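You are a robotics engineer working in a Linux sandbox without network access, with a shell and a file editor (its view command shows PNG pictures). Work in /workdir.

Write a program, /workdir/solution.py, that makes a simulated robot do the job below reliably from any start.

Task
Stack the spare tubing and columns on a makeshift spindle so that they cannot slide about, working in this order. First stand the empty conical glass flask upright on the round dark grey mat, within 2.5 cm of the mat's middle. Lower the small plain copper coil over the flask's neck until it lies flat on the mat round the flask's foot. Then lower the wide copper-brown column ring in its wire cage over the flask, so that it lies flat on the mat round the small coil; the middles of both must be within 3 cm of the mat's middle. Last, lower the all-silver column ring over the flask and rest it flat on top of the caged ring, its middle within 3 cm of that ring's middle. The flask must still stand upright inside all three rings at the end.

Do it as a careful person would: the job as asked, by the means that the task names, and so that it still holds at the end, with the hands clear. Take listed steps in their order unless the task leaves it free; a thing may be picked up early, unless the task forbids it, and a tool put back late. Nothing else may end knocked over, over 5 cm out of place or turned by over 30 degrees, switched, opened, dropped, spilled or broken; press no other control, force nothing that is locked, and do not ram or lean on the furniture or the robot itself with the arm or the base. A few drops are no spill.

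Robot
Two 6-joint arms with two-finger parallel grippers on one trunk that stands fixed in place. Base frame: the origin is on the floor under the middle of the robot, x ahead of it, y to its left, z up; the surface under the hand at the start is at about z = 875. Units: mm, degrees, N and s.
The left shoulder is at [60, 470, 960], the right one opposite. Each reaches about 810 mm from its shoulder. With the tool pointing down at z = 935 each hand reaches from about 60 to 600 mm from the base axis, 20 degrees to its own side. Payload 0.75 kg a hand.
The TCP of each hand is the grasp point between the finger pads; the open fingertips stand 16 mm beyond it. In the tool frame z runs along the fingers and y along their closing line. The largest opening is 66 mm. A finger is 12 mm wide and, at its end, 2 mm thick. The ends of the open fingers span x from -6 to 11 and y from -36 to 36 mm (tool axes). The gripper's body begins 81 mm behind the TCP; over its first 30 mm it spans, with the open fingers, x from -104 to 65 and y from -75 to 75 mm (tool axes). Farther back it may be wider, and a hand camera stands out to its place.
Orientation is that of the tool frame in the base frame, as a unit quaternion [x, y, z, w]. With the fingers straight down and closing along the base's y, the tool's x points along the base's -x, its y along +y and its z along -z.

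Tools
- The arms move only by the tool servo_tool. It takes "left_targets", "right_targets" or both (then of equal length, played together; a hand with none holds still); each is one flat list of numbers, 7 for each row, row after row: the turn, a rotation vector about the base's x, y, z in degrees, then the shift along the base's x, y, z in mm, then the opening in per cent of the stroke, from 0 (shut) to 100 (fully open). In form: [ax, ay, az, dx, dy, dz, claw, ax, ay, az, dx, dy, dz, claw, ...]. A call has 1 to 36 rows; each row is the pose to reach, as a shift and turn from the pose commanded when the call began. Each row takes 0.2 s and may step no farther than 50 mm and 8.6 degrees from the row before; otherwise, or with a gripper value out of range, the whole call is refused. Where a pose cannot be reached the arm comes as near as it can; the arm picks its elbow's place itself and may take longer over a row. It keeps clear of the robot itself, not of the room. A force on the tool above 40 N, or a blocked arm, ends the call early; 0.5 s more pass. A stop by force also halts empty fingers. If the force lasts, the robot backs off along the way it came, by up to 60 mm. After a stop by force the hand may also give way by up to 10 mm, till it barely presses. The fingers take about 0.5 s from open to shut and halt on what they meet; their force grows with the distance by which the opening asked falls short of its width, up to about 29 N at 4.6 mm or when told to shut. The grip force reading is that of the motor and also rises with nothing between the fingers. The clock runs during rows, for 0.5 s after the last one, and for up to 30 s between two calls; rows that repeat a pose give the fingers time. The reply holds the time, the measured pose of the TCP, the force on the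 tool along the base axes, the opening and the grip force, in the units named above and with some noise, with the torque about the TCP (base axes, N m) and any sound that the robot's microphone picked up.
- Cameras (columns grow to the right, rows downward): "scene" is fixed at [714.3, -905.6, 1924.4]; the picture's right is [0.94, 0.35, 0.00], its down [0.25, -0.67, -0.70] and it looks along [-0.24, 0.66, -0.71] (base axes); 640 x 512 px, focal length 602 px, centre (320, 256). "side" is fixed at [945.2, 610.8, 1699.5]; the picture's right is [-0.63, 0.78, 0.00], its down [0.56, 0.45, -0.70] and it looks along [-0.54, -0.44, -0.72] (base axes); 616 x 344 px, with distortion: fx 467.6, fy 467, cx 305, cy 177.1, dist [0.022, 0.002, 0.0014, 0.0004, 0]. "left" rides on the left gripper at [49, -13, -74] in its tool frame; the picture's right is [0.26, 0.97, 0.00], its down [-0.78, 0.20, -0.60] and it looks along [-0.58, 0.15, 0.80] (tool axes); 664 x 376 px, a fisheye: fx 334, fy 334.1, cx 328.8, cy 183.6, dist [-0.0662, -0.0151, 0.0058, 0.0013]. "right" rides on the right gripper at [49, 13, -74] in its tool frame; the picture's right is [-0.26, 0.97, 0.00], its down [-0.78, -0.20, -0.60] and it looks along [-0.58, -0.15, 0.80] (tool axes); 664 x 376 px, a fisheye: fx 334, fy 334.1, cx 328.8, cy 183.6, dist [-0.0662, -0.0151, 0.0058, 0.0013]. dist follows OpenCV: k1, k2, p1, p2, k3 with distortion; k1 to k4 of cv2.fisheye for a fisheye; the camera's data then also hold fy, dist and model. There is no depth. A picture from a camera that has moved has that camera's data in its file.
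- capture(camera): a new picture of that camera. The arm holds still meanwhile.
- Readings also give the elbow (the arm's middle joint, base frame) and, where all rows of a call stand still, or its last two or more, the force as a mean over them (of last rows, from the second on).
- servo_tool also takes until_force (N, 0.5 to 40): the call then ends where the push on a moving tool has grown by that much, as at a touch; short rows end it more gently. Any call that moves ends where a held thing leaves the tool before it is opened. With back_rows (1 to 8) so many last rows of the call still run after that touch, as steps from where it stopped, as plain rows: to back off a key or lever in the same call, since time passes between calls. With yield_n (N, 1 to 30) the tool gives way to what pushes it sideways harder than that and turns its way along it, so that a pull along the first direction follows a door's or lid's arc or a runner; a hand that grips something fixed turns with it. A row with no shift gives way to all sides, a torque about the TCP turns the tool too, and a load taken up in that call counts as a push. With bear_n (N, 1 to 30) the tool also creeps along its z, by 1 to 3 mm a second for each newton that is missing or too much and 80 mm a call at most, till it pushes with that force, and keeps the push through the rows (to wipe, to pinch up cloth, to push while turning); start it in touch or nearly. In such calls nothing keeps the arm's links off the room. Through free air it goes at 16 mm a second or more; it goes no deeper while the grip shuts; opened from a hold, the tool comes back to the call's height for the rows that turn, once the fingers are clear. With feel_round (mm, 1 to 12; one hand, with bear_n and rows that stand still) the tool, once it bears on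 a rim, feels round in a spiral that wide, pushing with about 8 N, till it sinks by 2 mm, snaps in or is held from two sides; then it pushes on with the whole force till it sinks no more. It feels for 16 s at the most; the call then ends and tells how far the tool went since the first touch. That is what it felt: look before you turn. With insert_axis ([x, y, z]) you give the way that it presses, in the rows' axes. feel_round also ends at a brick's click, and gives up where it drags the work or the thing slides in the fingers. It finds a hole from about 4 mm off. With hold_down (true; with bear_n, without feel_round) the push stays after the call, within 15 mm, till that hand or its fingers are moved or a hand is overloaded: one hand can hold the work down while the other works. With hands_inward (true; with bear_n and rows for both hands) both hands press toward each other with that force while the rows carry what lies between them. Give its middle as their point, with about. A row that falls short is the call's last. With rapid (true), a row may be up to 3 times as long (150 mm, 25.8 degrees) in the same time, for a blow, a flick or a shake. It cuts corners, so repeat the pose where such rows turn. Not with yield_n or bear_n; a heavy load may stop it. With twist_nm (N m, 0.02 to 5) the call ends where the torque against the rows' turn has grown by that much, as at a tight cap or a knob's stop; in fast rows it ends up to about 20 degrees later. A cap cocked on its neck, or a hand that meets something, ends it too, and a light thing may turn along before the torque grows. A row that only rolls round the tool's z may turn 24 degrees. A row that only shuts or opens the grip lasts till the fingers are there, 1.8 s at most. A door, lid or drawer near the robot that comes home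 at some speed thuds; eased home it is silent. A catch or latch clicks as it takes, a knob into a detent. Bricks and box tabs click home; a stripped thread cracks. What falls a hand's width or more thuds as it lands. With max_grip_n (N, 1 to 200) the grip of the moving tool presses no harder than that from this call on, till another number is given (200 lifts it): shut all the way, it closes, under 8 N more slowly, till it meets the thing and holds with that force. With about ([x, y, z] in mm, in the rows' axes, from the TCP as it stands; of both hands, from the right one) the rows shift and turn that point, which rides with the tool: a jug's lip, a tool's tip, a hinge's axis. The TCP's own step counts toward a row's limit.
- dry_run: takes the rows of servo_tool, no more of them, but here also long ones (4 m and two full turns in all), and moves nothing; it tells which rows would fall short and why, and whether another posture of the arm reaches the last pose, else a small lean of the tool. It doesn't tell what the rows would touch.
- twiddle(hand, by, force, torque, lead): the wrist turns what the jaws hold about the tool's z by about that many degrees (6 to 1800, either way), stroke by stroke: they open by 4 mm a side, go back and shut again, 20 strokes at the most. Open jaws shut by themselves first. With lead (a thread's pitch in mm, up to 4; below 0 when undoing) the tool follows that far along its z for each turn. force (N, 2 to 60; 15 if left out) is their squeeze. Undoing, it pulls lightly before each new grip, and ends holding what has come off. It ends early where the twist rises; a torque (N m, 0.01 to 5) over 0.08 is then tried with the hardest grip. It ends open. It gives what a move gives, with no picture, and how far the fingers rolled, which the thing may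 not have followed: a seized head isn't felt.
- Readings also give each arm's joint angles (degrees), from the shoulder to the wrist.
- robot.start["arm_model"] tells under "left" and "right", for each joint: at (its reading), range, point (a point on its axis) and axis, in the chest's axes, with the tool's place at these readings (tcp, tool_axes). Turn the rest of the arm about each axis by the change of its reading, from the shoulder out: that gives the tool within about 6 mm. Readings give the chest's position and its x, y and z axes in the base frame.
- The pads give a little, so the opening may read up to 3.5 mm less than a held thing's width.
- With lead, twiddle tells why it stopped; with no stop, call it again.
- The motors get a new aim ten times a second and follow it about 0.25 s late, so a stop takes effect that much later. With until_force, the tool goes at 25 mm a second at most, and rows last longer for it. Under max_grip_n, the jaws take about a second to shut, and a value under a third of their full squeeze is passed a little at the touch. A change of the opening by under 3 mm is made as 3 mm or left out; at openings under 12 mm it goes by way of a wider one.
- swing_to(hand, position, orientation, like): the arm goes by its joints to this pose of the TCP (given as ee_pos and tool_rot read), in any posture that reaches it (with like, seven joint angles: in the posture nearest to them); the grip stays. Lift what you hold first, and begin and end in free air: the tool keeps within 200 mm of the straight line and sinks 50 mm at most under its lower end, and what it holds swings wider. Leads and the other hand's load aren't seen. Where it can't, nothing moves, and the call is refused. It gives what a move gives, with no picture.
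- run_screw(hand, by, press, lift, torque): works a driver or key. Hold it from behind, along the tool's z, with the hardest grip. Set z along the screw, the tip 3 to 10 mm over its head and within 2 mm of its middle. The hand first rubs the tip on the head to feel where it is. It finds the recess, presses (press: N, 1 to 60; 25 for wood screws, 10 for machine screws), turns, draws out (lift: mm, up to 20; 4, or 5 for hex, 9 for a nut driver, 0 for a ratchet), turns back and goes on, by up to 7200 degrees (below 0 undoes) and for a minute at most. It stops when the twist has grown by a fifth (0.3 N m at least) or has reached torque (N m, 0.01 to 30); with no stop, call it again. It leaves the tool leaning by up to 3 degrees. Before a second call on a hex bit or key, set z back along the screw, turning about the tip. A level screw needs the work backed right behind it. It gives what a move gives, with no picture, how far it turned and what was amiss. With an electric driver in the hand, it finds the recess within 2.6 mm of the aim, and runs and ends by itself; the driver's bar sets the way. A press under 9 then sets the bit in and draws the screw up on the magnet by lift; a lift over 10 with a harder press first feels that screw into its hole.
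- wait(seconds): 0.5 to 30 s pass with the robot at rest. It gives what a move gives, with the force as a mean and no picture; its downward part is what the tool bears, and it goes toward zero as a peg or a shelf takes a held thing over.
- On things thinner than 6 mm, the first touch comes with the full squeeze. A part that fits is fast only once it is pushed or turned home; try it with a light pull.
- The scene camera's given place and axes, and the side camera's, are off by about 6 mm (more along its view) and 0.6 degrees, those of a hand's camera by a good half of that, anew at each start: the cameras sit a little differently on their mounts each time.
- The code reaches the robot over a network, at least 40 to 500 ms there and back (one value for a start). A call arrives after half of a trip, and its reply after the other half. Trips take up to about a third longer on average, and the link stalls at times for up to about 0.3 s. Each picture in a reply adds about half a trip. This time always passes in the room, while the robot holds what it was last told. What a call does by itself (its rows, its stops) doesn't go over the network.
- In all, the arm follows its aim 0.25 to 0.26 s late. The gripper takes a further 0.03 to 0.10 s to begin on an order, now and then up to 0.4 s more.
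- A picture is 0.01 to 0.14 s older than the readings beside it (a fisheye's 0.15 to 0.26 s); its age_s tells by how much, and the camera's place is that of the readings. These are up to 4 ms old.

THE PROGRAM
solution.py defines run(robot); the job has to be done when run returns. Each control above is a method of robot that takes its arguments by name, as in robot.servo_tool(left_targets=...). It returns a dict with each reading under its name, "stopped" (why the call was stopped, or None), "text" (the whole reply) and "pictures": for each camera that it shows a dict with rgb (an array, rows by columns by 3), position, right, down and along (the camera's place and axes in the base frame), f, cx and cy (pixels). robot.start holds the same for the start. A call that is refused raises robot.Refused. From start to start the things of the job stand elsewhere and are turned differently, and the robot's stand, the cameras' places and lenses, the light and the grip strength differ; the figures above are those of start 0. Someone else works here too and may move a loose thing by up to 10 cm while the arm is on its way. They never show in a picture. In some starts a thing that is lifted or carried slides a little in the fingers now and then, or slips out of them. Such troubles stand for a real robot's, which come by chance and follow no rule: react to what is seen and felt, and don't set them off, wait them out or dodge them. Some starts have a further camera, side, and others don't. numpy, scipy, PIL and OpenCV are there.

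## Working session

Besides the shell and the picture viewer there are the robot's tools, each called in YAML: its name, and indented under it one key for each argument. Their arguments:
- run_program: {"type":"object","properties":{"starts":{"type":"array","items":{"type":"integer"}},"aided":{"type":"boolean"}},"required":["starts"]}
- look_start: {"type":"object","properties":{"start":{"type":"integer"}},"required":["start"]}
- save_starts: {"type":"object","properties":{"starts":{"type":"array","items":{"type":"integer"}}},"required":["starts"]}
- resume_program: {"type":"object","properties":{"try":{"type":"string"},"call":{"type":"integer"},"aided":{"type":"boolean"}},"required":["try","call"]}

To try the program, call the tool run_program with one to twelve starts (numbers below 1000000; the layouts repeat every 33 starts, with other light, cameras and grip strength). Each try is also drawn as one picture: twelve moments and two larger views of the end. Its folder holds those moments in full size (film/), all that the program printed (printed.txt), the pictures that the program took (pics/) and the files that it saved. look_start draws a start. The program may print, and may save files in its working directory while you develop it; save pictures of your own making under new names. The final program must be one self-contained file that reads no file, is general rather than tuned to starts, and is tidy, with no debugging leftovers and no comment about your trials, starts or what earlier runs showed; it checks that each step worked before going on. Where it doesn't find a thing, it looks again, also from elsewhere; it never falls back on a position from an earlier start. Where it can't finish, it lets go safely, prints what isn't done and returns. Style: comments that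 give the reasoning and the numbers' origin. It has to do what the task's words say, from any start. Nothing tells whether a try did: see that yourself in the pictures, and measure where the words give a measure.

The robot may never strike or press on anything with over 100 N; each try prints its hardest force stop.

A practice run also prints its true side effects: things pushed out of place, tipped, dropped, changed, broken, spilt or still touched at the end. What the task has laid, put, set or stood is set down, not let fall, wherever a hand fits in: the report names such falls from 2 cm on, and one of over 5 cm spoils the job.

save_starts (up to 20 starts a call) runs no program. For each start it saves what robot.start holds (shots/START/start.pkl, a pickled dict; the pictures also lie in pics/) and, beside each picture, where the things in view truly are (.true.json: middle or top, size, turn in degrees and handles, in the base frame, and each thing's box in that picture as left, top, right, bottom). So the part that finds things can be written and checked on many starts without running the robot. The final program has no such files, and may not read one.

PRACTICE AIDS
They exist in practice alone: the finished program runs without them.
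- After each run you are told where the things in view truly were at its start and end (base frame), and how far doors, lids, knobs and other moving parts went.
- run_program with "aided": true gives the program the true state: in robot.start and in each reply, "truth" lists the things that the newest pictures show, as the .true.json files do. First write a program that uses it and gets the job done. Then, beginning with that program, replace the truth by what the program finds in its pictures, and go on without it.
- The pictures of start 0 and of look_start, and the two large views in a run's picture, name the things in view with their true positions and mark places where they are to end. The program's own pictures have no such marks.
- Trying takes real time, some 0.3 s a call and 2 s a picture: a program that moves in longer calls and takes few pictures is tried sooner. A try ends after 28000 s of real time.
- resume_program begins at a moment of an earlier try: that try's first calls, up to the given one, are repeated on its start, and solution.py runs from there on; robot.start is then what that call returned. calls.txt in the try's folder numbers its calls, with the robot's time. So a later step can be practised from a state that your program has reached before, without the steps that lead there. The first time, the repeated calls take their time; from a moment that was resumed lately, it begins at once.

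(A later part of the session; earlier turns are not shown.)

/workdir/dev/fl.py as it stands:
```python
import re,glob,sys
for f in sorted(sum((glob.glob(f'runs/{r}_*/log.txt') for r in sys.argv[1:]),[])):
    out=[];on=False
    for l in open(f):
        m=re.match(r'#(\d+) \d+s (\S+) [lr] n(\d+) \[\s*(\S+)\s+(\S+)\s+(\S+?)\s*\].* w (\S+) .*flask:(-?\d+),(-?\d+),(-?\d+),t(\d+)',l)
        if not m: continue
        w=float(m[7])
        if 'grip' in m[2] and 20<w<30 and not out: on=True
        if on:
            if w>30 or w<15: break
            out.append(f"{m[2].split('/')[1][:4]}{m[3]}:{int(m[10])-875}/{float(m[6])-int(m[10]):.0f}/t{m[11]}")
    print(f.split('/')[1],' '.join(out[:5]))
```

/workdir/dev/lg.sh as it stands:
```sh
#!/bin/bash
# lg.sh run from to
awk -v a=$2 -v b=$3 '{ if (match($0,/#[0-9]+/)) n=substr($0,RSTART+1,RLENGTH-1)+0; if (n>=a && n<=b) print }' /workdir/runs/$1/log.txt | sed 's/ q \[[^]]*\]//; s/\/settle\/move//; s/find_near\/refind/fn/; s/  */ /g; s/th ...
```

run_program:
  starts: [6,44,45,46,47,48]
  aided: true

```text
start 6: the program ran to its end; ended at 174 s after 108 calls; force stops 0; side effects: none; picture: runs/018_start6/film.png
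truly, at the start (base frame, mm): conical flask middle [478.0, 221.0, 928.0], turned 111.0 degrees; mouse mat middle [404.0, -15.0, 876.0], turned -80.0 degrees; tubing coil middle [346.0, 197.0, 883.0], turned 48.0 degrees; capillary column middle [419.0, 396.0, 892.0], turned 21.0 degrees; packed column middle [367.0, -404.0, 892.0], turned -4.0 degrees; centrifuge tube middle [594.0, 312.0, 938.0], turned -90.0 degrees; centrifuge tube middle [594.0, 208.0, 938.0], turned -90.0 degrees; autosampler vial middle [568.0, -25.0, 896.0], turned -90.0 degrees; crimp cap middle [580.0, -130.0, 958.0], turned -90.0 degrees; autosampler vial middle [568.0, 41.0, 896.0], turned -90.0 degrees; autosampler vial middle [568.0, 85.0, 896.0], turned -90.0 degrees; crimp cap middle [580.0, -170.0, 958.0], turned -90.0 degrees; headspace vial middle [580.0, -130.0, 918.0], turned -90.0 degrees; vial rack middle [590.0, 30.0, 885.0], turned -90.0 degrees; headspace vial middle [580.0, -170.0, 918.0], turned -90.0 degrees; tube rack middle [620.0, 260.0, 905.0], turned -90.0 degrees
truly, at the end (base frame, mm): conical flask middle [407.0, -13.0, 931.0], turned 52.0 degrees; mouse mat middle [404.0, -15.0, 876.0], turned -80.0 degrees; tubing coil middle [405.0, -9.0, 886.0], turned -2.0 degrees; capillary column middle [404.0, -6.0, 895.0], turned -86.0 degrees; packed column middle [406.0, -5.0, 929.0], turned 105.0 degrees; crimping ram middle [630.0, -410.0, 1028.0], slid to -0.0 (shut 0.0, open 45.0); crimping press lever middle [633.0, -455.0, 1242.0], turned to -0.0 degrees (shut 0.0, open 65.0); vortex mixer speed dial middle [595.0, 508.0, 911.0], turned to 0.0 degrees (shut 0.0, open 240.0); marker pen middle [555.0, 610.0, 884.0], turned -86.0 degrees; centrifuge tube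 middle [594.0, 312.0, 938.0], turned -90.0 degrees; crimp cap middle [580.0, -210.0, 958.0], turned -90.0 degrees; sample reader scan key middle [593.0, -668.0, 898.0], slid to -0.0 (shut 0.0, open 2.0); block heater heat dial middle [564.0, 718.0, 917.0], turned to 0.0 degrees (shut 0.0, open 270.0); centrifuge tube middle [646.0, 312.0, 938.0], turned -90.0 degrees; vortex mixer cup middle [700.0, 480.0, 973.0], slid to -0.0 (shut 0.0, open 3.0); headspace vial middle [580.0, -210.0, 918.0], turned -90.0 degrees
truly, parts that move: crimping ram slides from 0 (shut) to 45 (open) mm: -0 at the start, -0 to -0 on the way, -0 at the end; crimping press lever turns from 0 (shut) to 65 (open) degrees: -0 at the start, -0 to -0 on the way, -0 at the end; sample prep upper drawer slides from 0 (shut) to 360 (open) mm: 0 at the start, 0 to 0 on the way, 0 at the end; vortex mixer cup slides from 0 (shut) to 3 (open) mm: -0 at the start, -0 to -0 on the way, -0 at the end; vortex mixer speed dial turns from 0 (shut) to 240 (open) degrees: 0 at the start, 0 to 0 on the way, 0 at the end; block heater power switch turns from 0 (shut) to 20 (open) degrees: -0 at the start, -0 to -0 on the way, -0 at the end; sample prep lower drawer slides from 0 (shut) to 360 (open) mm: 0 at the start, 0 to 0 on the way, 0 at the end; sample reader scan key slides from 0 (shut) to 2 (open) mm: -0 at the start, -0 to -0 on the way, -0 at the end
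The stack stands.

start 44: the program ran to its end; ended at 186 s after 112 calls; force stops 0; side effects: none; picture: runs/018_start44/film.png
truly, at the start (base frame, mm): conical flask middle [503.0, 224.0, 928.0], turned -108.0 degrees; mouse mat middle [390.0, 0.0, 876.0], turned -90.0 degrees; tubing coil middle [297.0, 240.0, 883.0], turned 176.0 degrees; capillary column middle [327.0, 418.0, 892.0], turned 5.0 degrees; packed column middle [391.0, -222.0, 892.0], turned -119.0 degrees; crimping ram middle [630.0, -360.0, 1028.0], slid to -0.0 (shut 0.0, open 45.0); sample reader scan key middle [593.0, -618.0, 898.0], slid to -0.0 (shut 0.0, open 2.0); centrifuge tube middle [594.0, 258.0, 938.0], turned -90.0 degrees; centrifuge tube middle [594.0, 362.0, 938.0], turned -90.0 degrees; crimping press lever middle [633.0, -405.0, 1242.0], turned to -0.0 degrees (shut 0.0, open 65.0); centrifuge tube middle [646.0, 258.0, 938.0], turned -90.0 degrees; sample reader middle [665.0, -580.0, 950.0], turned -90.0 degrees; tube rack middle [620.0, 310.0, 905.0], turned -90.0 degrees; centrifuge tube middle [646.0, 362.0, 938.0], turned -90.0 degrees; autosampler vial middle [568.0, 135.0, 896.0], turned -90.0 degrees; bench cloth middle [377.0, -782.0, 876.0], its own corners [[266.0, -668.0, 876.0], [261.0, -885.0, 877.0], [481.0, -892.0, 876.0], [486.0, -674.0, 877.0]], 100% lying open
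truly, at the end (base frame, mm): conical flask middle [389.0, -1.0, 931.0], turned -152.0 degrees; mouse mat middle [390.0, -3.0, 876.0], turned -90.0 degrees; tubing coil middle [384.0, 1.0, 886.0], turned 97.0 degrees; capillary column middle [382.0, 4.0, 895.0], turned -125.0 degrees; packed column middle [375.0, 1.0, 929.0], turned -68.0 degrees; crimping ram middle [630.0, -360.0, 1028.0], slid to -0.0 (shut 0.0, open 45.0); centrifuge tube middle [594.0, 362.0, 938.0], turned -90.0 degrees; crimping press lever middle [633.0, -405.0, 1242.0], turned to -0.0 degrees (shut 0.0, open 65.0); vortex mixer speed dial middle [595.0, 558.0, 911.0], turned to 0.0 degrees (shut 0.0, open 240.0); marker pen middle [555.0, 660.0, 884.0], turned -86.0 degrees; sample reader scan key middle [593.0, -618.0, 898.0], slid to -0.0 (shut 0.0, open 2.0); centrifuge tube middle [646.0, 362.0, 938.0], turned -90.0 degrees; centrifuge tube middle [594.0, 258.0, 938.0], turned -90.0 degrees; bench cloth middle [377.0, -782.0, 876.0], its own corners [[266.0, -668.0, 876.0], [261.0, -885.0, 877.0], [481.0, -892.0, 876.0], [486.0, -674.0, 877.0]], 100% lying open; block heater power switch middle [574.0, 720.0, 919.0], turned to -0.0 degrees (shut 0.0, open 20.0); tube rack middle [620.0, 310.0, 905.0], turned -90.0 degrees
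truly, parts that move: crimping ram slides from 0 (shut) to 45 (open) mm: -0 at the start, -0 to -0 on the way, -0 at the end; sample reader scan key slides from 0 (shut) to 2 (open) mm: -0 at the start, -0 to -0 on the way, -0 at the end; crimping press lever turns from 0 (shut) to 65 (open) degrees: -0 at the start, -0 to -0 on the way, -0 at the end; sample prep upper drawer slides from 0 (shut) to 360 (open) mm: 0 at the start, 0 to 0 on the way, 0 at the end; vortex mixer cup slides from 0 (shut) to 3 (open) mm: -0 at the start, -0 to -0 on the way, -0 at the end; vortex mixer speed dial turns from 0 (shut) to 240 (open) degrees: 0 at the start, 0 to 0 on the way, 0 at the end; sample prep lower drawer slides from 0 (shut) to 360 (open) mm: 0 at the start, 0 to 0 on the way, 0 at the end; vial upper drawer slides from 0 (shut) to 360 (open) mm: 0 at the start, 0 to 0 on the way, 0 at the end
The stack stands.

start 45: the program ran to its end; ended at 189 s after 114 calls; force stops 0; side effects: none; picture: runs/018_start45/film.png
truly, at the start (base frame, mm): conical flask middle [557.0, 267.0, 928.0], turned -14.0 degrees; mouse mat middle [428.0, -6.0, 876.0], turned -85.0 degrees; tubing coil middle [415.0, 201.0, 883.0], turned 161.0 degrees; capillary column middle [415.0, 475.0, 892.0], turned -179.0 degrees; packed column middle [434.0, -329.0, 892.0], turned 94.0 degrees; centrifuge tube middle [644.0, 362.0, 938.0], turned -90.0 degrees; centrifuge tube middle [644.0, 258.0, 938.0], turned -90.0 degrees; centrifuge tube middle [696.0, 362.0, 938.0], turned -90.0 degrees; crimp cap middle [630.0, -80.0, 958.0], turned -90.0 degrees; tube rack middle [670.0, 310.0, 905.0], turned -90.0 degrees; centrifuge tube middle [696.0, 258.0,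 938.0], turned -90.0 degrees; crimp cap middle [630.0, -120.0, 958.0], turned -90.0 degrees; autosampler vial middle [618.0, 25.0, 896.0], turned -90.0 degrees; headspace vial middle [630.0, -80.0, 918.0], turned -90.0 degrees; autosampler vial middle [618.0, 135.0, 896.0], turned -90.0 degrees; crimp cap middle [630.0, -160.0, 958.0], turned -90.0 degrees
truly, at the end (base frame, mm): conical flask middle [428.0, -8.0, 931.0], turned -63.0 degrees; mouse mat middle [428.0, -6.0, 876.0], turned -85.0 degrees; tubing coil middle [423.0, -5.0, 886.0], turned 136.0 degrees; capillary column middle [420.0, -6.0, 895.0], turned 56.0 degrees; packed column middle [421.0, -6.0, 929.0], turned 156.0 degrees; crimping ram middle [680.0, -360.0, 1028.0], slid to -0.0 (shut 0.0, open 45.0); centrifuge tube middle [644.0, 362.0, 938.0], turned -90.0 degrees; crimping press lever middle [683.0, -405.0, 1242.0], turned to -0.0 degrees (shut 0.0, open 65.0); vortex mixer speed dial middle [645.0, 558.0, 911.0], turned to 0.0 degrees (shut 0.0, open 240.0); bench cloth middle [427.0, -782.0, 876.0], its own corners [[316.0, -668.0, 876.0], [311.0, -885.0, 877.0], [531.0, -892.0, 876.0], [536.0, -674.0, 877.0]], 100% lying open; marker pen middle [605.0, 660.0, 884.0], turned -86.0 degrees; sample reader scan key middle [643.0, -618.0, 898.0], slid to -0.0 (shut 0.0, open 2.0); centrifuge tube middle [644.0, 258.0, 938.0], turned -90.0 degrees; centrifuge tube middle [696.0, 362.0, 938.0], turned -90.0 degrees; tube rack middle [670.0, 310.0, 905.0], turned -90.0 degrees
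truly, parts that move: crimping ram slides from 0 (shut) to 45 (open) mm: -0 at the start, -0 to -0 on the way, -0 at the end; crimping press lever turns from 0 (shut) to 65 (open) degrees: -0 at the start, -0 to -0 on the way, -0 at the end; vortex mixer speed dial turns from 0 (shut) to 240 (open) degrees: 0 at the start, 0 to 0 on the way, 0 at the end; sample prep upper drawer slides from 0 (shut) to 360 (open) mm: 0 at the start, 0 to 0 on the way, 0 at the end; sample reader scan key slides from 0 (shut) to 2 (open) mm: -0 at the start, -0 to -0 on the way, -0 at the end; block heater power switch turns from 0 (shut) to 20 (open) degrees: -0 at the start, -0 to -0 on the way, -0 at the end; sample prep lower drawer slides from 0 (shut) to 360 (open) mm: 0 at the start, 0 to 0 on the way, 0 at the end; vial upper drawer slides from 0 (shut) to 360 (open) mm: 0 at the start, 0 to 0 on the way, 0 at the end
The stack stands.

start 46: the program ran to its end; ended at 191 s after 111 calls; force stops 0; side effects: none; picture: runs/018_start46/film.png
truly, at the start (base frame, mm): conical flask middle [502.0, 184.0, 928.0], turned 43.0 degrees; mouse mat middle [350.0, -42.0, 876.0], turned -80.0 degrees; tubing coil middle [337.0, 176.0, 883.0], turned 15.0 degrees; capillary column middle [343.0, 407.0, 892.0], turned 64.0 degrees; packed column middle [405.0, -381.0, 892.0], turned 41.0 degrees; crimp cap middle [580.0, -130.0, 958.0], turned -90.0 degrees; autosampler vial middle [568.0, -25.0, 896.0], turned -90.0 degrees; crimp cap middle [580.0, -170.0, 958.0], turned -90.0 degrees; headspace vial middle [580.0, -130.0, 918.0], turned -90.0 degrees; autosampler vial middle [568.0, 41.0, 896.0], turned -90.0 degrees; centrifuge tube middle [594.0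, 208.0, 938.0], turned -90.0 degrees; headspace vial middle [580.0, -170.0, 918.0], turned -90.0 degrees; crimp cap middle [580.0, -210.0, 958.0], turned -90.0 degrees; autosampler vial middle [568.0, 85.0, 896.0], turned -90.0 degrees; vial rack middle [590.0, 30.0, 885.0], turned -90.0 degrees; headspace vial middle [580.0, -210.0, 918.0], turned -90.0 degrees
truly, at the end (base frame, mm): conical flask middle [347.0, -44.0, 931.0], turned -8.0 degrees; mouse mat middle [350.0, -42.0, 876.0], turned -80.0 degrees; tubing coil middle [342.0, -40.0, 886.0], turned -40.0 degrees; capillary column middle [342.0, -41.0, 895.0], turned -52.0 degrees; packed column middle [346.0, -39.0, 929.0], turned 124.0 degrees; crimping ram middle [630.0, -410.0, 1028.0], slid to -0.0 (shut 0.0, open 45.0); crimping press lever middle [633.0, -455.0, 1242.0], turned to -0.0 degrees (shut 0.0, open 65.0); vortex mixer speed dial middle [595.0, 508.0, 911.0], turned to 0.0 degrees (shut 0.0, open 240.0); marker pen middle [555.0, 610.0, 884.0], turned -86.0 degrees; centrifuge tube middle [594.0, 312.0, 938.0], turned -90.0 degrees; sample reader scan key middle [593.0, -668.0, 898.0], slid to -0.0 (shut 0.0, open 2.0); crimp cap middle [580.0, -210.0, 958.0], turned -90.0 degrees; sample prep upper drawer middle [440.0, 460.0, 734.0], slid to 0.0 (shut 0.0, open 360.0); block heater heat dial middle [564.0, 718.0, 917.0], turned to 0.0 degrees (shut 0.0, open 270.0); centrifuge tube middle [646.0, 312.0, 938.0], turned -90.0 degrees; vortex mixer cup middle [700.0, 480.0, 973.0], slid to -0.0 (shut 0.0, open 3.0)
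truly, parts that move: crimping ram slides from 0 (shut) to 45 (open) mm: -0 at the start, -0 to -0 on the way, -0 at the end; crimping press lever turns from 0 (shut) to 65 (open) degrees: -0 at the start, -0 to -0 on the way, -0 at the end; vortex mixer speed dial turns from 0 (shut) to 240 (open) degrees: 0 at the start, 0 to 0 on the way, 0 at the end; block heater power switch turns from 0 (shut) to 20 (open) degrees: -0 at the start, -0 to -0 on the way, -0 at the end; sample prep upper drawer slides from 0 (shut) to 360 (open) mm: 0 at the start, 0 to 0 on the way, 0 at the end; block heater heat dial turns from 0 (shut) to 270 (open) degrees: 0 at the start, 0 to 0 on the way, 0 at the end; vortex mixer cup slides from 0 (shut) to 3 (open) mm: -0 at the start, -0 to -0 on the way, -0 at the end; sample reader scan key slides from 0 (shut) to 2 (open) mm: -0 at the start, -0 to -0 on the way, -0 at the end
The stack stands.

start 47: the program ran to its end; ended at 292 s after 201 calls; force stops 0; side effects: tubing coil was let fall 2 cm into its place; picture: runs/018_start47/film.png
truly, at the start (base frame, mm): conical flask middle [516.0, 150.0, 928.0], turned 17.0 degrees; mouse mat middle [390.0, -50.0, 876.0], turned -90.0 degrees; tubing coil middle [313.0, 126.0, 883.0], turned -7.0 degrees; capillary column middle [370.0, 406.0, 892.0], turned 7.0 degrees; packed column middle [342.0, -287.0, 892.0], turned -82.0 degrees; crimp cap middle [580.0, -130.0, 958.0], turned -90.0 degrees; autosampler vial middle [568.0, -25.0, 896.0], turned -90.0 degrees; crimp cap middle [580.0, -170.0, 958.0], turned -90.0 degrees; headspace vial middle [580.0, -130.0, 918.0], turned -90.0 degrees; centrifuge tube middle [594.0, 208.0, 938.0], turned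 -90.0 degrees; autosampler vial middle [568.0, 41.0, 896.0], turned -90.0 degrees; crimp cap middle [580.0, -210.0, 958.0], turned -90.0 degrees; headspace vial middle [580.0, -170.0, 918.0], turned -90.0 degrees; autosampler vial middle [568.0, 85.0, 896.0], turned -90.0 degrees; centrifuge tube middle [594.0, 312.0, 938.0], turned -90.0 degrees; vial rack middle [590.0, 30.0, 885.0], turned -90.0 degrees
truly, at the end (base frame, mm): conical flask middle [275.0, 38.0, 930.0], turned -12.0 degrees; mouse mat middle [371.0, -46.0, 876.0], turned -85.0 degrees; tubing coil middle [366.0, -97.0, 886.0], turned -2.0 degrees; capillary column middle [370.0, 406.0, 892.0], turned 7.0 degrees; packed column middle [342.0, -287.0, 892.0], turned -82.0 degrees; crimping ram middle [630.0, -410.0, 1028.0], slid to -0.0 (shut 0.0, open 45.0); vortex mixer speed dial middle [595.0, 508.0, 911.0], turned to 0.0 degrees (shut 0.0, open 240.0); marker pen middle [555.0, 610.0, 884.0], turned -86.0 degrees; centrifuge tube middle [594.0, 312.0, 938.0], turned -90.0 degrees; block heater power switch middle [574.0, 670.0, 919.0], turned to -0.0 degrees (shut 0.0, open 20.0); block heater heat dial middle [564.0, 718.0, 917.0], turned to 0.0 degrees (shut 0.0, open 270.0); crimp cap middle [580.0, -210.0, 958.0], turned -90.0 degrees; sample reader scan key middle [593.0, -668.0, 898.0], slid to -0.0 (shut 0.0, open 2.0); centrifuge tube middle [646.0, 312.0, 938.0], turned -90.0 degrees; vortex mixer cup middle [700.0, 480.0, 973.0], slid to -0.0 (shut 0.0, open 3.0); centrifuge tube middle [594.0, 208.0, 938.0], turned -90.0 degrees
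truly, parts that move: crimping ram slides from 0 (shut) to 45 (open) mm: -0 at the start, -0 to -0 on the way, -0 at the end; vortex mixer speed dial turns from 0 (shut) to 240 (open) degrees: 0 at the start, 0 to 0 on the way, 0 at the end; block heater power switch turns from 0 (shut) to 20 (open) degrees: -0 at the start, -0 to -0 on the way, -0 at the end; sample prep upper drawer slides from 0 (shut) to 360 (open) mm: 0 at the start, 0 to 0 on the way, 0 at the end; block heater heat dial turns from 0 (shut) to 270 (open) degrees: 0 at the start, 0 to 0 on the way, 0 at the end; vortex mixer cup slides from 0 (shut) to 3 (open) mm: -0 at the start, -0 to -0 on the way, -0 at the end; sample reader scan key slides from 0 (shut) to 2 (open) mm: -0 at the start, -0 to -0 on the way, -0 at the end
Setback: the right arm was stopped: stopped in row 11 (right hand): the held thing left the tool; the commanded pose is now the measured one
Setback: the flask is 29 mm off the mat's middle
Setback: the right arm was stopped: stopped in row 5 (right hand): the held thing left the tool; the commanded pose is now the measured one
Setback: the flask meets something 16 mm above its place
Setback: the flask meets something 18 mm above its place
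Setback: the flask meets something 15 mm above its place
Setback: the flask is 40 mm off the mat's middle
Setback: the flask meets something 12 mm above its place
Not done, or not seen to be right: flask, copper coil, caged ring, silver ring

start 48: the program ran to its end; ended at 281 s after 156 calls; force stops 0; side effects: none; picture: runs/018_start48/film.png
truly, at the start (base frame, mm): conical flask middle [451.0, 36.0, 928.0], turned -90.0 degrees; mouse mat middle [390.0, -150.0, 876.0], turned -90.0 degrees; tubing coil middle [407.0, 148.0, 883.0], turned -77.0 degrees; capillary column middle [362.0, 358.0, 892.0], turned 150.0 degrees; packed column middle [358.0, -378.0, 892.0], turned -58.0 degrees; centrifuge tube middle [594.0, 108.0, 938.0], turned -90.0 degrees; centrifuge tube middle [594.0, 212.0, 938.0], turned -90.0 degrees; autosampler vial middle [568.0, -15.0, 896.0], turned -90.0 degrees; tube rack middle [620.0, 160.0, 905.0], turned -90.0 degrees; autosampler vial middle [568.0, -59.0, 896.0], turned -90.0 degrees; autosampler vial middle [568.0, -125.0, 896.0], turned -90.0 degrees; centrifuge tube middle [646.0, 108.0, 938.0], turned -90.0 degrees; centrifuge tube middle [646.0, 212.0, 938.0], turned -90.0 degrees; crimp cap middle [580.0, -230.0, 958.0], turned -90.0 degrees; vial rack middle [590.0, -70.0, 885.0], turned -90.0 degrees; autosampler vial middle [612.0, -15.0, 896.0], turned -90.0 degrees
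truly, at the end (base frame, mm): conical flask middle [395.0, -150.0, 931.0], turned -90.0 degrees; mouse mat middle [393.0, -148.0, 876.0], turned -90.0 degrees; tubing coil middle [397.0, -151.0, 886.0], turned -100.0 degrees; capillary column middle [393.0, -150.0, 895.0], turned 33.0 degrees; packed column middle [396.0, -149.0, 929.0], turned -14.0 degrees; crimping ram middle [630.0, -510.0, 1028.0], slid to -0.0 (shut 0.0, open 45.0); marker pen middle [555.0, 510.0, 884.0], turned -86.0 degrees; block heater power switch middle [574.0, 570.0, 919.0], turned to -0.0 degrees (shut 0.0, open 20.0); crimp cap middle [580.0, -310.0, 958.0], turned -90.0 degrees; block heater heat dial middle [564.0, 618.0, 917.0], turned to 0.0 degrees (shut 0.0, open 270.0); vortex mixer speed dial middle [595.0, 408.0, 911.0], turned to 0.0 degrees (shut 0.0, open 240.0); crimping press lever middle [633.0, -555.0, 1242.0], turned to -0.0 degrees (shut 0.0, open 65.0); crimp cap middle [580.0, -270.0, 958.0], turned -90.0 degrees; headspace vial middle [580.0, -310.0, 918.0], turned -90.0 degrees; headspace vial middle [580.0, -270.0, 918.0], turned -90.0 degrees; crimp cap middle [580.0, -230.0, 958.0], turned -90.0 degrees
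truly, parts that move: block heater heat dial turns from 0 (shut) to 270 (open) degrees: 0 at the start, 0 to 0 on the way, 0 at the end; vortex mixer speed dial turns from 0 (shut) to 240 (open) degrees: 0 at the start, 0 to 0 on the way, 0 at the end; vial upper drawer slides from 0 (shut) to 360 (open) mm: 0 at the start, 0 to 0 on the way, 0 at the end; block heater power switch turns from 0 (shut) to 20 (open) degrees: -0 at the start, -0 to -0 on the way, -0 at the end; sample prep upper drawer slides from 0 (shut) to 360 (open) mm: 0 at the start, 0 to 0 on the way, 0 at the end; crimping ram slides from 0 (shut) to 45 (open) mm: -0 at the start, -0 to -0 on the way, -0 at the end; crimping press lever turns from 0 (shut) to 65 (open) degrees: -0 at the start, -0 to -0 on the way, -0 at the end
The stack stands.
```

```bash
cd /workdir; python dev/rs.py 018 | grep -v low:; python dev/fl.py 018; dev/lg.sh 018_start47 20 100 200 | grep -v "^ fit" 
```

```text
== 018_start6 ['#108', '174s']
   ** moved silver [367.0, -404.0, 892.0] -> [370.0, -397.0, 895.0] tilt 2 at call 87
   end: flask 4 coil 6 cage 9 silver 2 z [931, 886, 895, 929] tilt [0, 0, 0, 0]
== 018_start44 ['#112', '186s']
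   ** moved coil [297.0, 240.0, 883.0] -> [291.0, 239.0, 884.0] tilt 1 at call 39
   end: flask 2 coil 7 cage 11 silver 8 z [931, 886, 895, 929] tilt [0, 0, 0, 0]
== 018_start45 ['#114', '189s']
   ** moved coil [415.0, 201.0, 883.0] -> [405.0, 208.0, 883.0] tilt 0 at call 35
   ** moved cage [415.0, 475.0, 892.0] -> [413.0, 469.0, 892.0] tilt 0 at call 62
   ** moved silver [434.0, -329.0, 892.0] -> [481.0, -314.0, 892.0] tilt 0 at call 85
   ** moved silver [486.0, -312.0, 892.0] -> [477.0, -305.0, 892.0] tilt 0 at call 95
   end: flask 2 coil 5 cage 8 silver 1 z [931, 886, 895, 929] tilt [0, 0, 0, 0]
== 018_start46 ['#111', '191s']
   ** moved cage [343.0, 407.0, 892.0] -> [401.0, 389.0, 892.0] tilt 0 at call 57
   ** moved cage [401.0, 389.0, 892.0] -> [418.0, 384.0, 892.0] tilt 0 at call 58
   ** moved silver [405.0, -381.0, 892.0] -> [404.0, -375.0, 895.0] tilt 2 at call 93
   end: flask 4 coil 8 cage 8 silver 4 z [931, 886, 895, 929] tilt [0, 0, 0, 0]
== 018_start47 ['#201', '292s']
   ** moved mat [390.0, -50.0, 876.0] -> [380.0, -68.0, 876.0] tilt 0 at call 14
   ** moved flask [378.0, -69.0, 931.0] -> [381.0, -102.0, 931.0] tilt 0 at call 43
   !! stack/travel the right arm was stopped: stopped in row 11 (right hand): the held thing left the tool; the commanded pose is now the measured one
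   ** moved coil [357.0, -10.0, 886.0] -> [351.0, -11.0, 886.0] tilt 0 at call 59
   !! stack/inspect the flask is 29 mm off the mat's middle
   ** moved flask [382.0, -101.0, 931.0] -> [377.0, -119.0, 931.0] tilt 0 at call 95
   !! put_aside/put_on_bench/travel the right arm was stopped: stopped in row 5 (right hand): the held thing left the tool; the commanded pose is now the measured one
   !! stack/set_down the flask meets something 16 mm above its place
   !! stack/set_down the flask meets something 18 mm above its place
   !! stack/set_down the flask meets something 15 mm above its place
   ** moved mat [379.0, -72.0, 876.0] -> [372.0, -48.0, 876.0] tilt 0 at call 152
   ** moved coil [377.0, -128.0, 886.0] -> [370.0, -104.0, 886.0] tilt 0 at call 152
   ** moved coil [370.0, -104.0, 886.0] -> [365.0, -97.0, 886.0] tilt 0 at call 153
   ** moved flask [371.0, -79.0, 937.0] -> [355.0, -88.0, 931.0] tilt 0 at call 162
   !! stack/inspect the flask is 40 mm off the mat's middle
   !! stack/set_down the flask meets something 12 mm above its place
   end: flask 128 coil 51 cage 452 silver 694 z [930, 886, 892, 892] tilt [3, 0, 0, 0]
== 018_start48 ['#156', '281s']
   ** moved coil [407.0, 148.0, 883.0] -> [411.0, 103.0, 883.0] tilt 0 at call 28
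   ** moved coil [412.0, 98.0, 883.0] -> [399.0, 98.0, 883.0] tilt 0 at call 42
   ** moved coil [365.0, 40.0, 883.0] -> [359.0, 37.0, 884.0] tilt 1 at call 66
   end: flask 3 coil 5 cage 2 silver 3 z [931, 886, 895, 929] tilt [0, 0, 0, 0]
018_start44 pick3:1/88/t1 pick3:13/87/t0 trav16:22/90/t1 set_7:8/91/t1 set_2:11/91/t1
018_start45 pick3:0/88/t1 pick3:10/88/t1 trav19:23/86/t0 set_6:11/86/t1 set_2:9/87/t1
018_start46 pick3:0/88/t1 pick3:8/90/t1 trav18:24/88/t1 set_7:6/88/t2 set_2:3/90/t3
018_start47 pick3:0/89/t0 pick3:9/90/t1 trav15:6/108/t5 set_8:11/104/t1 set_2:8/104/t0
018_start48 pick3:0/89/t0 pick3:6/89/t1 trav14:37/89/t1 set_8:8/88/t0 set_2:5/88/t1
018_start6 pick3:0/89/t1 pick3:12/89/t1 trav16:22/87/t1 set_8:8/87/t1 set_2:5/87/t1
#20 50s stack/set_down/feel_down/move l n2 [380.5 -71.1 982.1] F [ 1.1 -0.3 4.8] w 23.9 33.0 flask:378,-69,878,t0 
#21 52s stack/let_go/grip l n3 [379. -69.4 978.8] F [ 0.3 -2.3 4.4] w 44.1 0.0 flask:378,-69,878,t0 
#22 54s stack/let_go/move l n5 [ 379.9 -71.1 1014.9] F [-0.4 0.8 -8.6] w 44.1 0.0 flask:378,-69,878,t0 
#23 55s stack/let_go/rise/move l n3 [ 380.2 -71.9 1058.7] F [-8.7 19.4 -8.1] w 44.1 0.1 flask:378,-69,878,t0 
#24 56s stack/inspect/look_down/move l n5 [ 380. -74.9 1078.8] F [ -8.1 27.2 -10.1] w 66.1 0.0 flask:378,-69,878,t0 
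#26 63s fetch/pick/make_way/park/move l n26 [ 320.2 471.9 1112.8] F [12.9 -1.2 8.9] w 66.1 0.0 flask:378,-69,878,t0 coil:313,126,875,t0 
#27 69s fetch/pick/move r n26 [ 318. 70. 1025.5] F [-2.3 -9.2 0.5] w 38.0 0.0 flask:378,-69,878,t0 coil:313,126,875,t0 
#29 71s fetch/pick r n5 [330.4 74.8 940.7] F [0.9 4.2 5.6] w 38.0 0.1 flask:378,-69,878,t0 coil:313,126,875,t0 
#31 73s fetch/pick r n5 [331.6 75.7 895.9] F [-2.2 -6.3 2.9] w 38.0 0.1 flask:378,-69,878,t0 coil:313,126,875,t0 
#32 74s fetch/pick r n2 [331.2 80. 899.2] F [ -3.5 -10.7 1.9] w 38.0 0.1 flask:378,-69,878,t0 coil:313,126,875,t0 
#34 76s fetch/pick/feel_down/move r n2 [331.3 79.5 897. ] F [0.4 3.1 3.7] w 38.0 0.2 flask:378,-69,878,t0 coil:313,126,875,t0 
#35 77s fetch/pick/feel_down/move r n2 [331.5 77.9 892.8] F [1.9 3.9 5. ] w 38.0 0.1 flask:378,-69,878,t0 coil:313,126,875,t0 
#36 78s fetch/pick/feel_down/move r n2 [330.8 78.4 889.8] F [1.2 2. 5.8] w 38.0 0.0 flask:378,-69,878,t0 coil:313,126,875,t0 
#37 79s fetch/pick/feel_down/move r n2 [330.5 79.2 890. ] F [-2.7 -2.9 9.7] w 38.8 1.8 flask:378,-69,878,t0 coil:313,126,875,t0 
#38 80s fetch/pick/move r n2 [330.7 79.5 890.2] F [ -6.9 -17.5 4.4] w 38.4 1.3 flask:378,-69,878,t0 coil:313,126,875,t0 
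#39 82s fetch/pick/move r n2 [330.7 79.4 890.2] F [ -5.4 -19.3 1.3] w 38.0 0.1 flask:378,-69,878,t0 coil:313,126,875,t0 
#40 83s fetch/pick/grip r n3 [330.6 79.6 890.1] F [ -3.9 -10.1 3.3] w 7.6 33.3 flask:378,-69,878,t0 coil:311,122,875,t0 
#41 84s fetch/pick/move r n3 [329.8 78.4 892.2] F [ -0.2 -1.2 -10. ] w 6.8 32.6 flask:378,-69,878,t0 coil:309,120,875,t1 
** moved flask [378.0, -69.0, 931.0] -> [381.0, -102.0, 931.0] tilt 0 at call 43
#43 88s stack/travel r n20 [ 331.4 15.3 1030.2] F [0.5 1. 4.5] w 0.0 26.0 stopped in row 11 (right hand): the held thing left the tool;  flask:381,-102,878,t0 coil:357,-10,878,t0 
!! stack/travel the right arm was stopped: stopped in row 11 (right hand): the held thing left the tool; 
#44 89s take_stock r n0 [ 331.2 16.1 1029.3] F [0.2 0.2 5.3] w 0.0 25.8 flask:381,-102,878,t0 coil:357,-10,878,t0 
#45 91s fetch/pick/rise/move r n2 [ 331.3 15.3 1031.9] F [ -5.1 -18.8 -5.8] w 0.0 25.7 flask:381,-102,878,t0 coil:357,-10,878,t0 
#46 92s fetch/pick/move r n2 [ 323.6 12.9 1027.7] F [ -3.7 -14.6 -3.5] w 38.0 0.0 flask:381,-102,878,t0 coil:357,-10,878,t0 
#48 94s fetch/pick/rise/move r n2 [ 322.3 13.4 1031.9] F [ -3.8 -14.9 -5.9] w 38.0 0.1 flask:381,-102,878,t0 coil:357,-10,878,t0 
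#49 96s fetch/pick/move r n7 [ 330.6 -54.2 1040.1] F [ -4.7 -12.9 -3. ] w 38.0 0.1 flask:381,-102,878,t0 coil:357,-10,878,t0 
#51 98s fetch/pick r n5 [329.4 -57.5 947.5] F [-1. -0.8 4.3] w 38.0 0.0 flask:381,-102,878,t0 coil:357,-10,878,t0 
#53 101s fetch/pick r n5 [332.1 -54.9 901.1] F [0.8 4.2 5.7] w 38.0 0.0 flask:381,-102,878,t0 coil:357,-10,878,t0 
#55 102s fetch/pick/feel_down/move r n2 [331.7 -55.5 896.8] F [1.1 3.3 4.2] w 38.0 0.0 flask:381,-102,878,t0 coil:357,-10,878,t0 
#56 103s fetch/pick/feel_down/move r n2 [331.3 -55.3 892.6] F [-1.9 -6.4 2.1] w 38.0 0.2 flask:381,-102,878,t0 coil:357,-10,878,t0 
#57 104s fetch/pick/feel_down/move r n2 [331.4 -55.4 892.1] F [ -4.3 -11.6 4.7] w 38.0 0.6 flask:381,-102,878,t0 coil:357,-10,878,t0 
#58 106s fetch/pick/move r n2 [332.5 -54. 892.6] F [ -6.4 -16.8 1.1] w 38.0 0.1 flask:381,-102,878,t0 coil:357,-10,878,t0 
** moved coil [357.0, -10.0, 886.0] -> [351.0, -11.0, 886.0] tilt 0 at call 59
#59 107s fetch/pick/grip r n3 [332.9 -53.9 892.5] F [-3.6 -8.1 2.5] w 5.7 33.5 flask:382,-101,878,t0 coil:351,-11,878,t0 
#60 108s fetch/pick/move r n3 [332.3 -54.1 899.2] F [ 0. -0.4 -10.4] w 5.7 32.7 flask:382,-101,878,t0 coil:350,-11,883,t1 
#62 112s stack/travel r n12 [ 321.3 -130.5 1036.2] F [ 5.8 16.4 1.7] w 5.7 33.0 flask:382,-101,878,t0 coil:331,-85,1020,t1 
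#64 114s stack/carry r n4 [ 366. -151.9 1018.6] F [-0.6 2.9 4.3] w 5.7 32.4 flask:382,-101,878,t0 coil:376,-107,1002,t2 
#65 116s stack/carry r n6 [ 366.5 -151.4 953. ] F [0.4 0. 4.1] w 5.7 32.8 flask:382,-101,878,t0 coil:377,-106,935,t2 
#67 118s stack/set_down/carry r n6 [ 366.4 -150.8 904.6] F [1.1 1.7 5.3] w 5.7 32.9 flask:382,-101,878,t0 coil:377,-106,885,t2 
#68 119s stack/set_down/feel_down/move r n2 [ 366.1 -150.6 901. ] F [0.5 2. 4.6] w 5.7 33.2 flask:382,-101,878,t0 coil:377,-105,881,t2 
#69 120s stack/set_down/feel_down/move r n2 [ 366.6 -150. 897.3] F [-0.4 0.6 3.5] w 5.7 33.5 flask:382,-101,878,t0 coil:377,-105,878,t2 
#70 122s stack/set_down/feel_down/move r n2 [ 367.4 -149.9 895.5] F [0.6 0.5 6.4] w 5.7 33.3 flask:382,-101,878,t0 coil:378,-104,877,t1 
#71 123s stack/set_down/feel_down/move r n2 [ 368. -149.1 894. ] F [0. 1.4 8.1] w 5.7 32.4 flask:382,-101,878,t0 coil:378,-104,878,t1 
#72 124s stack/set_down/feel_down/move r n2 [ 367.8 -149.2 893.5] F [-2. -7.1 5.9] w 5.7 33.1 flask:382,-101,878,t0 coil:378,-104,878,t0 
#73 126s stack/let_go/grip r n3 [ 367.8 -149. 893.5] F [-1.8 -3.9 -1.1] w 16.0 0.1 flask:382,-101,878,t0 coil:379,-104,878,t0 
#74 128s stack/let_go/move r n5 [ 366.8 -149.7 931. ] F [-0.3 0.5 -8.5] w 16.0 0.0 flask:382,-101,878,t0 coil:379,-104,878,t0 
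#75 129s stack/let_go/rise/move r n6 [ 366.9 -146.5 1055.7] F [-0.6 0.2 -8.7] w 16.0 0.0 flask:382,-101,878,t0 coil:379,-104,878,t0 
#76 131s stack/inspect/look_down/move r n6 [ 385.9 -103.7 1077.9] F [ 8. 17.2 4.1] w 65.4 0.1 flask:382,-101,878,t0 coil:379,-104,878,t0 
#78 133s stack/inspect/look_down/move r n3 [ 383.3 -97.4 1118.6] F [ 0.4 -0.6 -7.3] w 65.4 0.1 flask:382,-101,878,t0 coil:379,-104,878,t0 
!! stack/inspect the flask is 29 mm off the mat's middle
#80 136s take_stock r n0 [ 383.5 -97.4 1119.9] F [ 2. 1.1 -6.3] w 65.4 0.1 flask:382,-101,878,t0 coil:379,-104,878,t0 
#81 139s fetch/pick/move r n9 [ 345.1 -139.7 1039.1] F [-3.9 -7. -1.1] w 24.3 0.0 flask:382,-101,878,t0 coil:379,-104,878,t0 
#83 141s fetch/pick r n5 [ 346.9 -146.5 946.1] F [0.2 3.7 5.1] w 24.3 0.0 flask:382,-101,878,t0 coil:379,-104,878,t0 
#85 143s fetch/pick r n5 [ 347.6 -144.2 899.2] F [1.3 1.7 6. ] w 24.3 0.0 flask:382,-101,878,t0 coil:379,-104,878,t0 
#87 145s fetch/pick/feel_down/move r n2 [ 346. -143.9 895.7] F [0.9 2.1 5.4] w 24.3 0.1 flask:382,-101,878,t0 coil:379,-104,878,t0 
#88 146s fetch/pick/feel_down/move r n2 [ 346. -143.5 892.6] F [1.9 4.7 6.6] w 24.7 0.5 flask:382,-101,878,t0 coil:379,-104,878,t0 
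#89 147s fetch/pick/feel_down/move r n2 [ 346.2 -143.4 892.3] F [-0.3 1.3 10.2] w 24.7 0.7 flask:382,-101,878,t0 coil:379,-103,878,t0 
#90 148s fetch/pick/move r n2 [ 346.4 -143.2 892.4] F [ -6.6 -15.1 3.3] w 24.7 0.4 flask:382,-101,878,t0 coil:379,-103,878,t0 
#91 149s fetch/pick/move r n2 [ 346.4 -143.1 892.5] F [ 1.7 2.6 -5.7] w 24.7 0.3 flask:382,-101,878,t0 coil:379,-103,878,t0 
#92 151s fetch/pick/grip r n3 [ 345.6 -142.9 892.7] F [1.1 1.2 0.2] w 11.0 33.0 flask:382,-101,878,t0 coil:377,-106,878,t0 
#93 152s fetch/pick/move r n3 [ 344. -144.5 901.2] F [ 0.1 -0.3 -10.4] w 11.0 32.9 flask:382,-101,878,t0 coil:375,-107,884,t1 
** moved flask [382.0, -101.0, 931.0] -> [377.0, -119.0, 931.0] tilt 0 at call 95
#95 155s put_aside/put_on_bench/travel r n18 [ 345.5 -141.1 1011.4] F [-2.8 -8.5 -3.2] w 0.0 25.4 stopped in row 5 (right hand): the held thing left the tool;  flask:377,-119,878,t0 coil:377,-128,878,
!! put_aside/put_on_bench/travel the right arm was stopped: stopped in row 5 (right hand): the held thing left the tool; 
#96 157s take_stock r n0 [ 345.5 -141. 1011.5] F [-0.8 -2.7 -1.2] w 0.0 25.7 flask:377,-119,878,t0 coil:377,-128,878,t0 
#97 158s take_stock/grip r n3 [ 345.8 -141. 1011.6] F [1.9 2.6 1.8] w 9.9 0.1 flask:377,-119,878,t0 coil:377,-128,878,t0 
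#98 160s take_stock/rise/move r n3 [ 346.4 -140.3 1030.3] F [ 1.9 0.8 -7.8] w 9.9 0.0 flask:377,-119,878,t0 coil:377,-128,878,t0 
#99 162s fetch/pick/move r n6 [ 381.9 -98.2 1033.8] F [ 8. 17. 1.9] w 57.8 0.1 flask:377,-119,878,t0 
```

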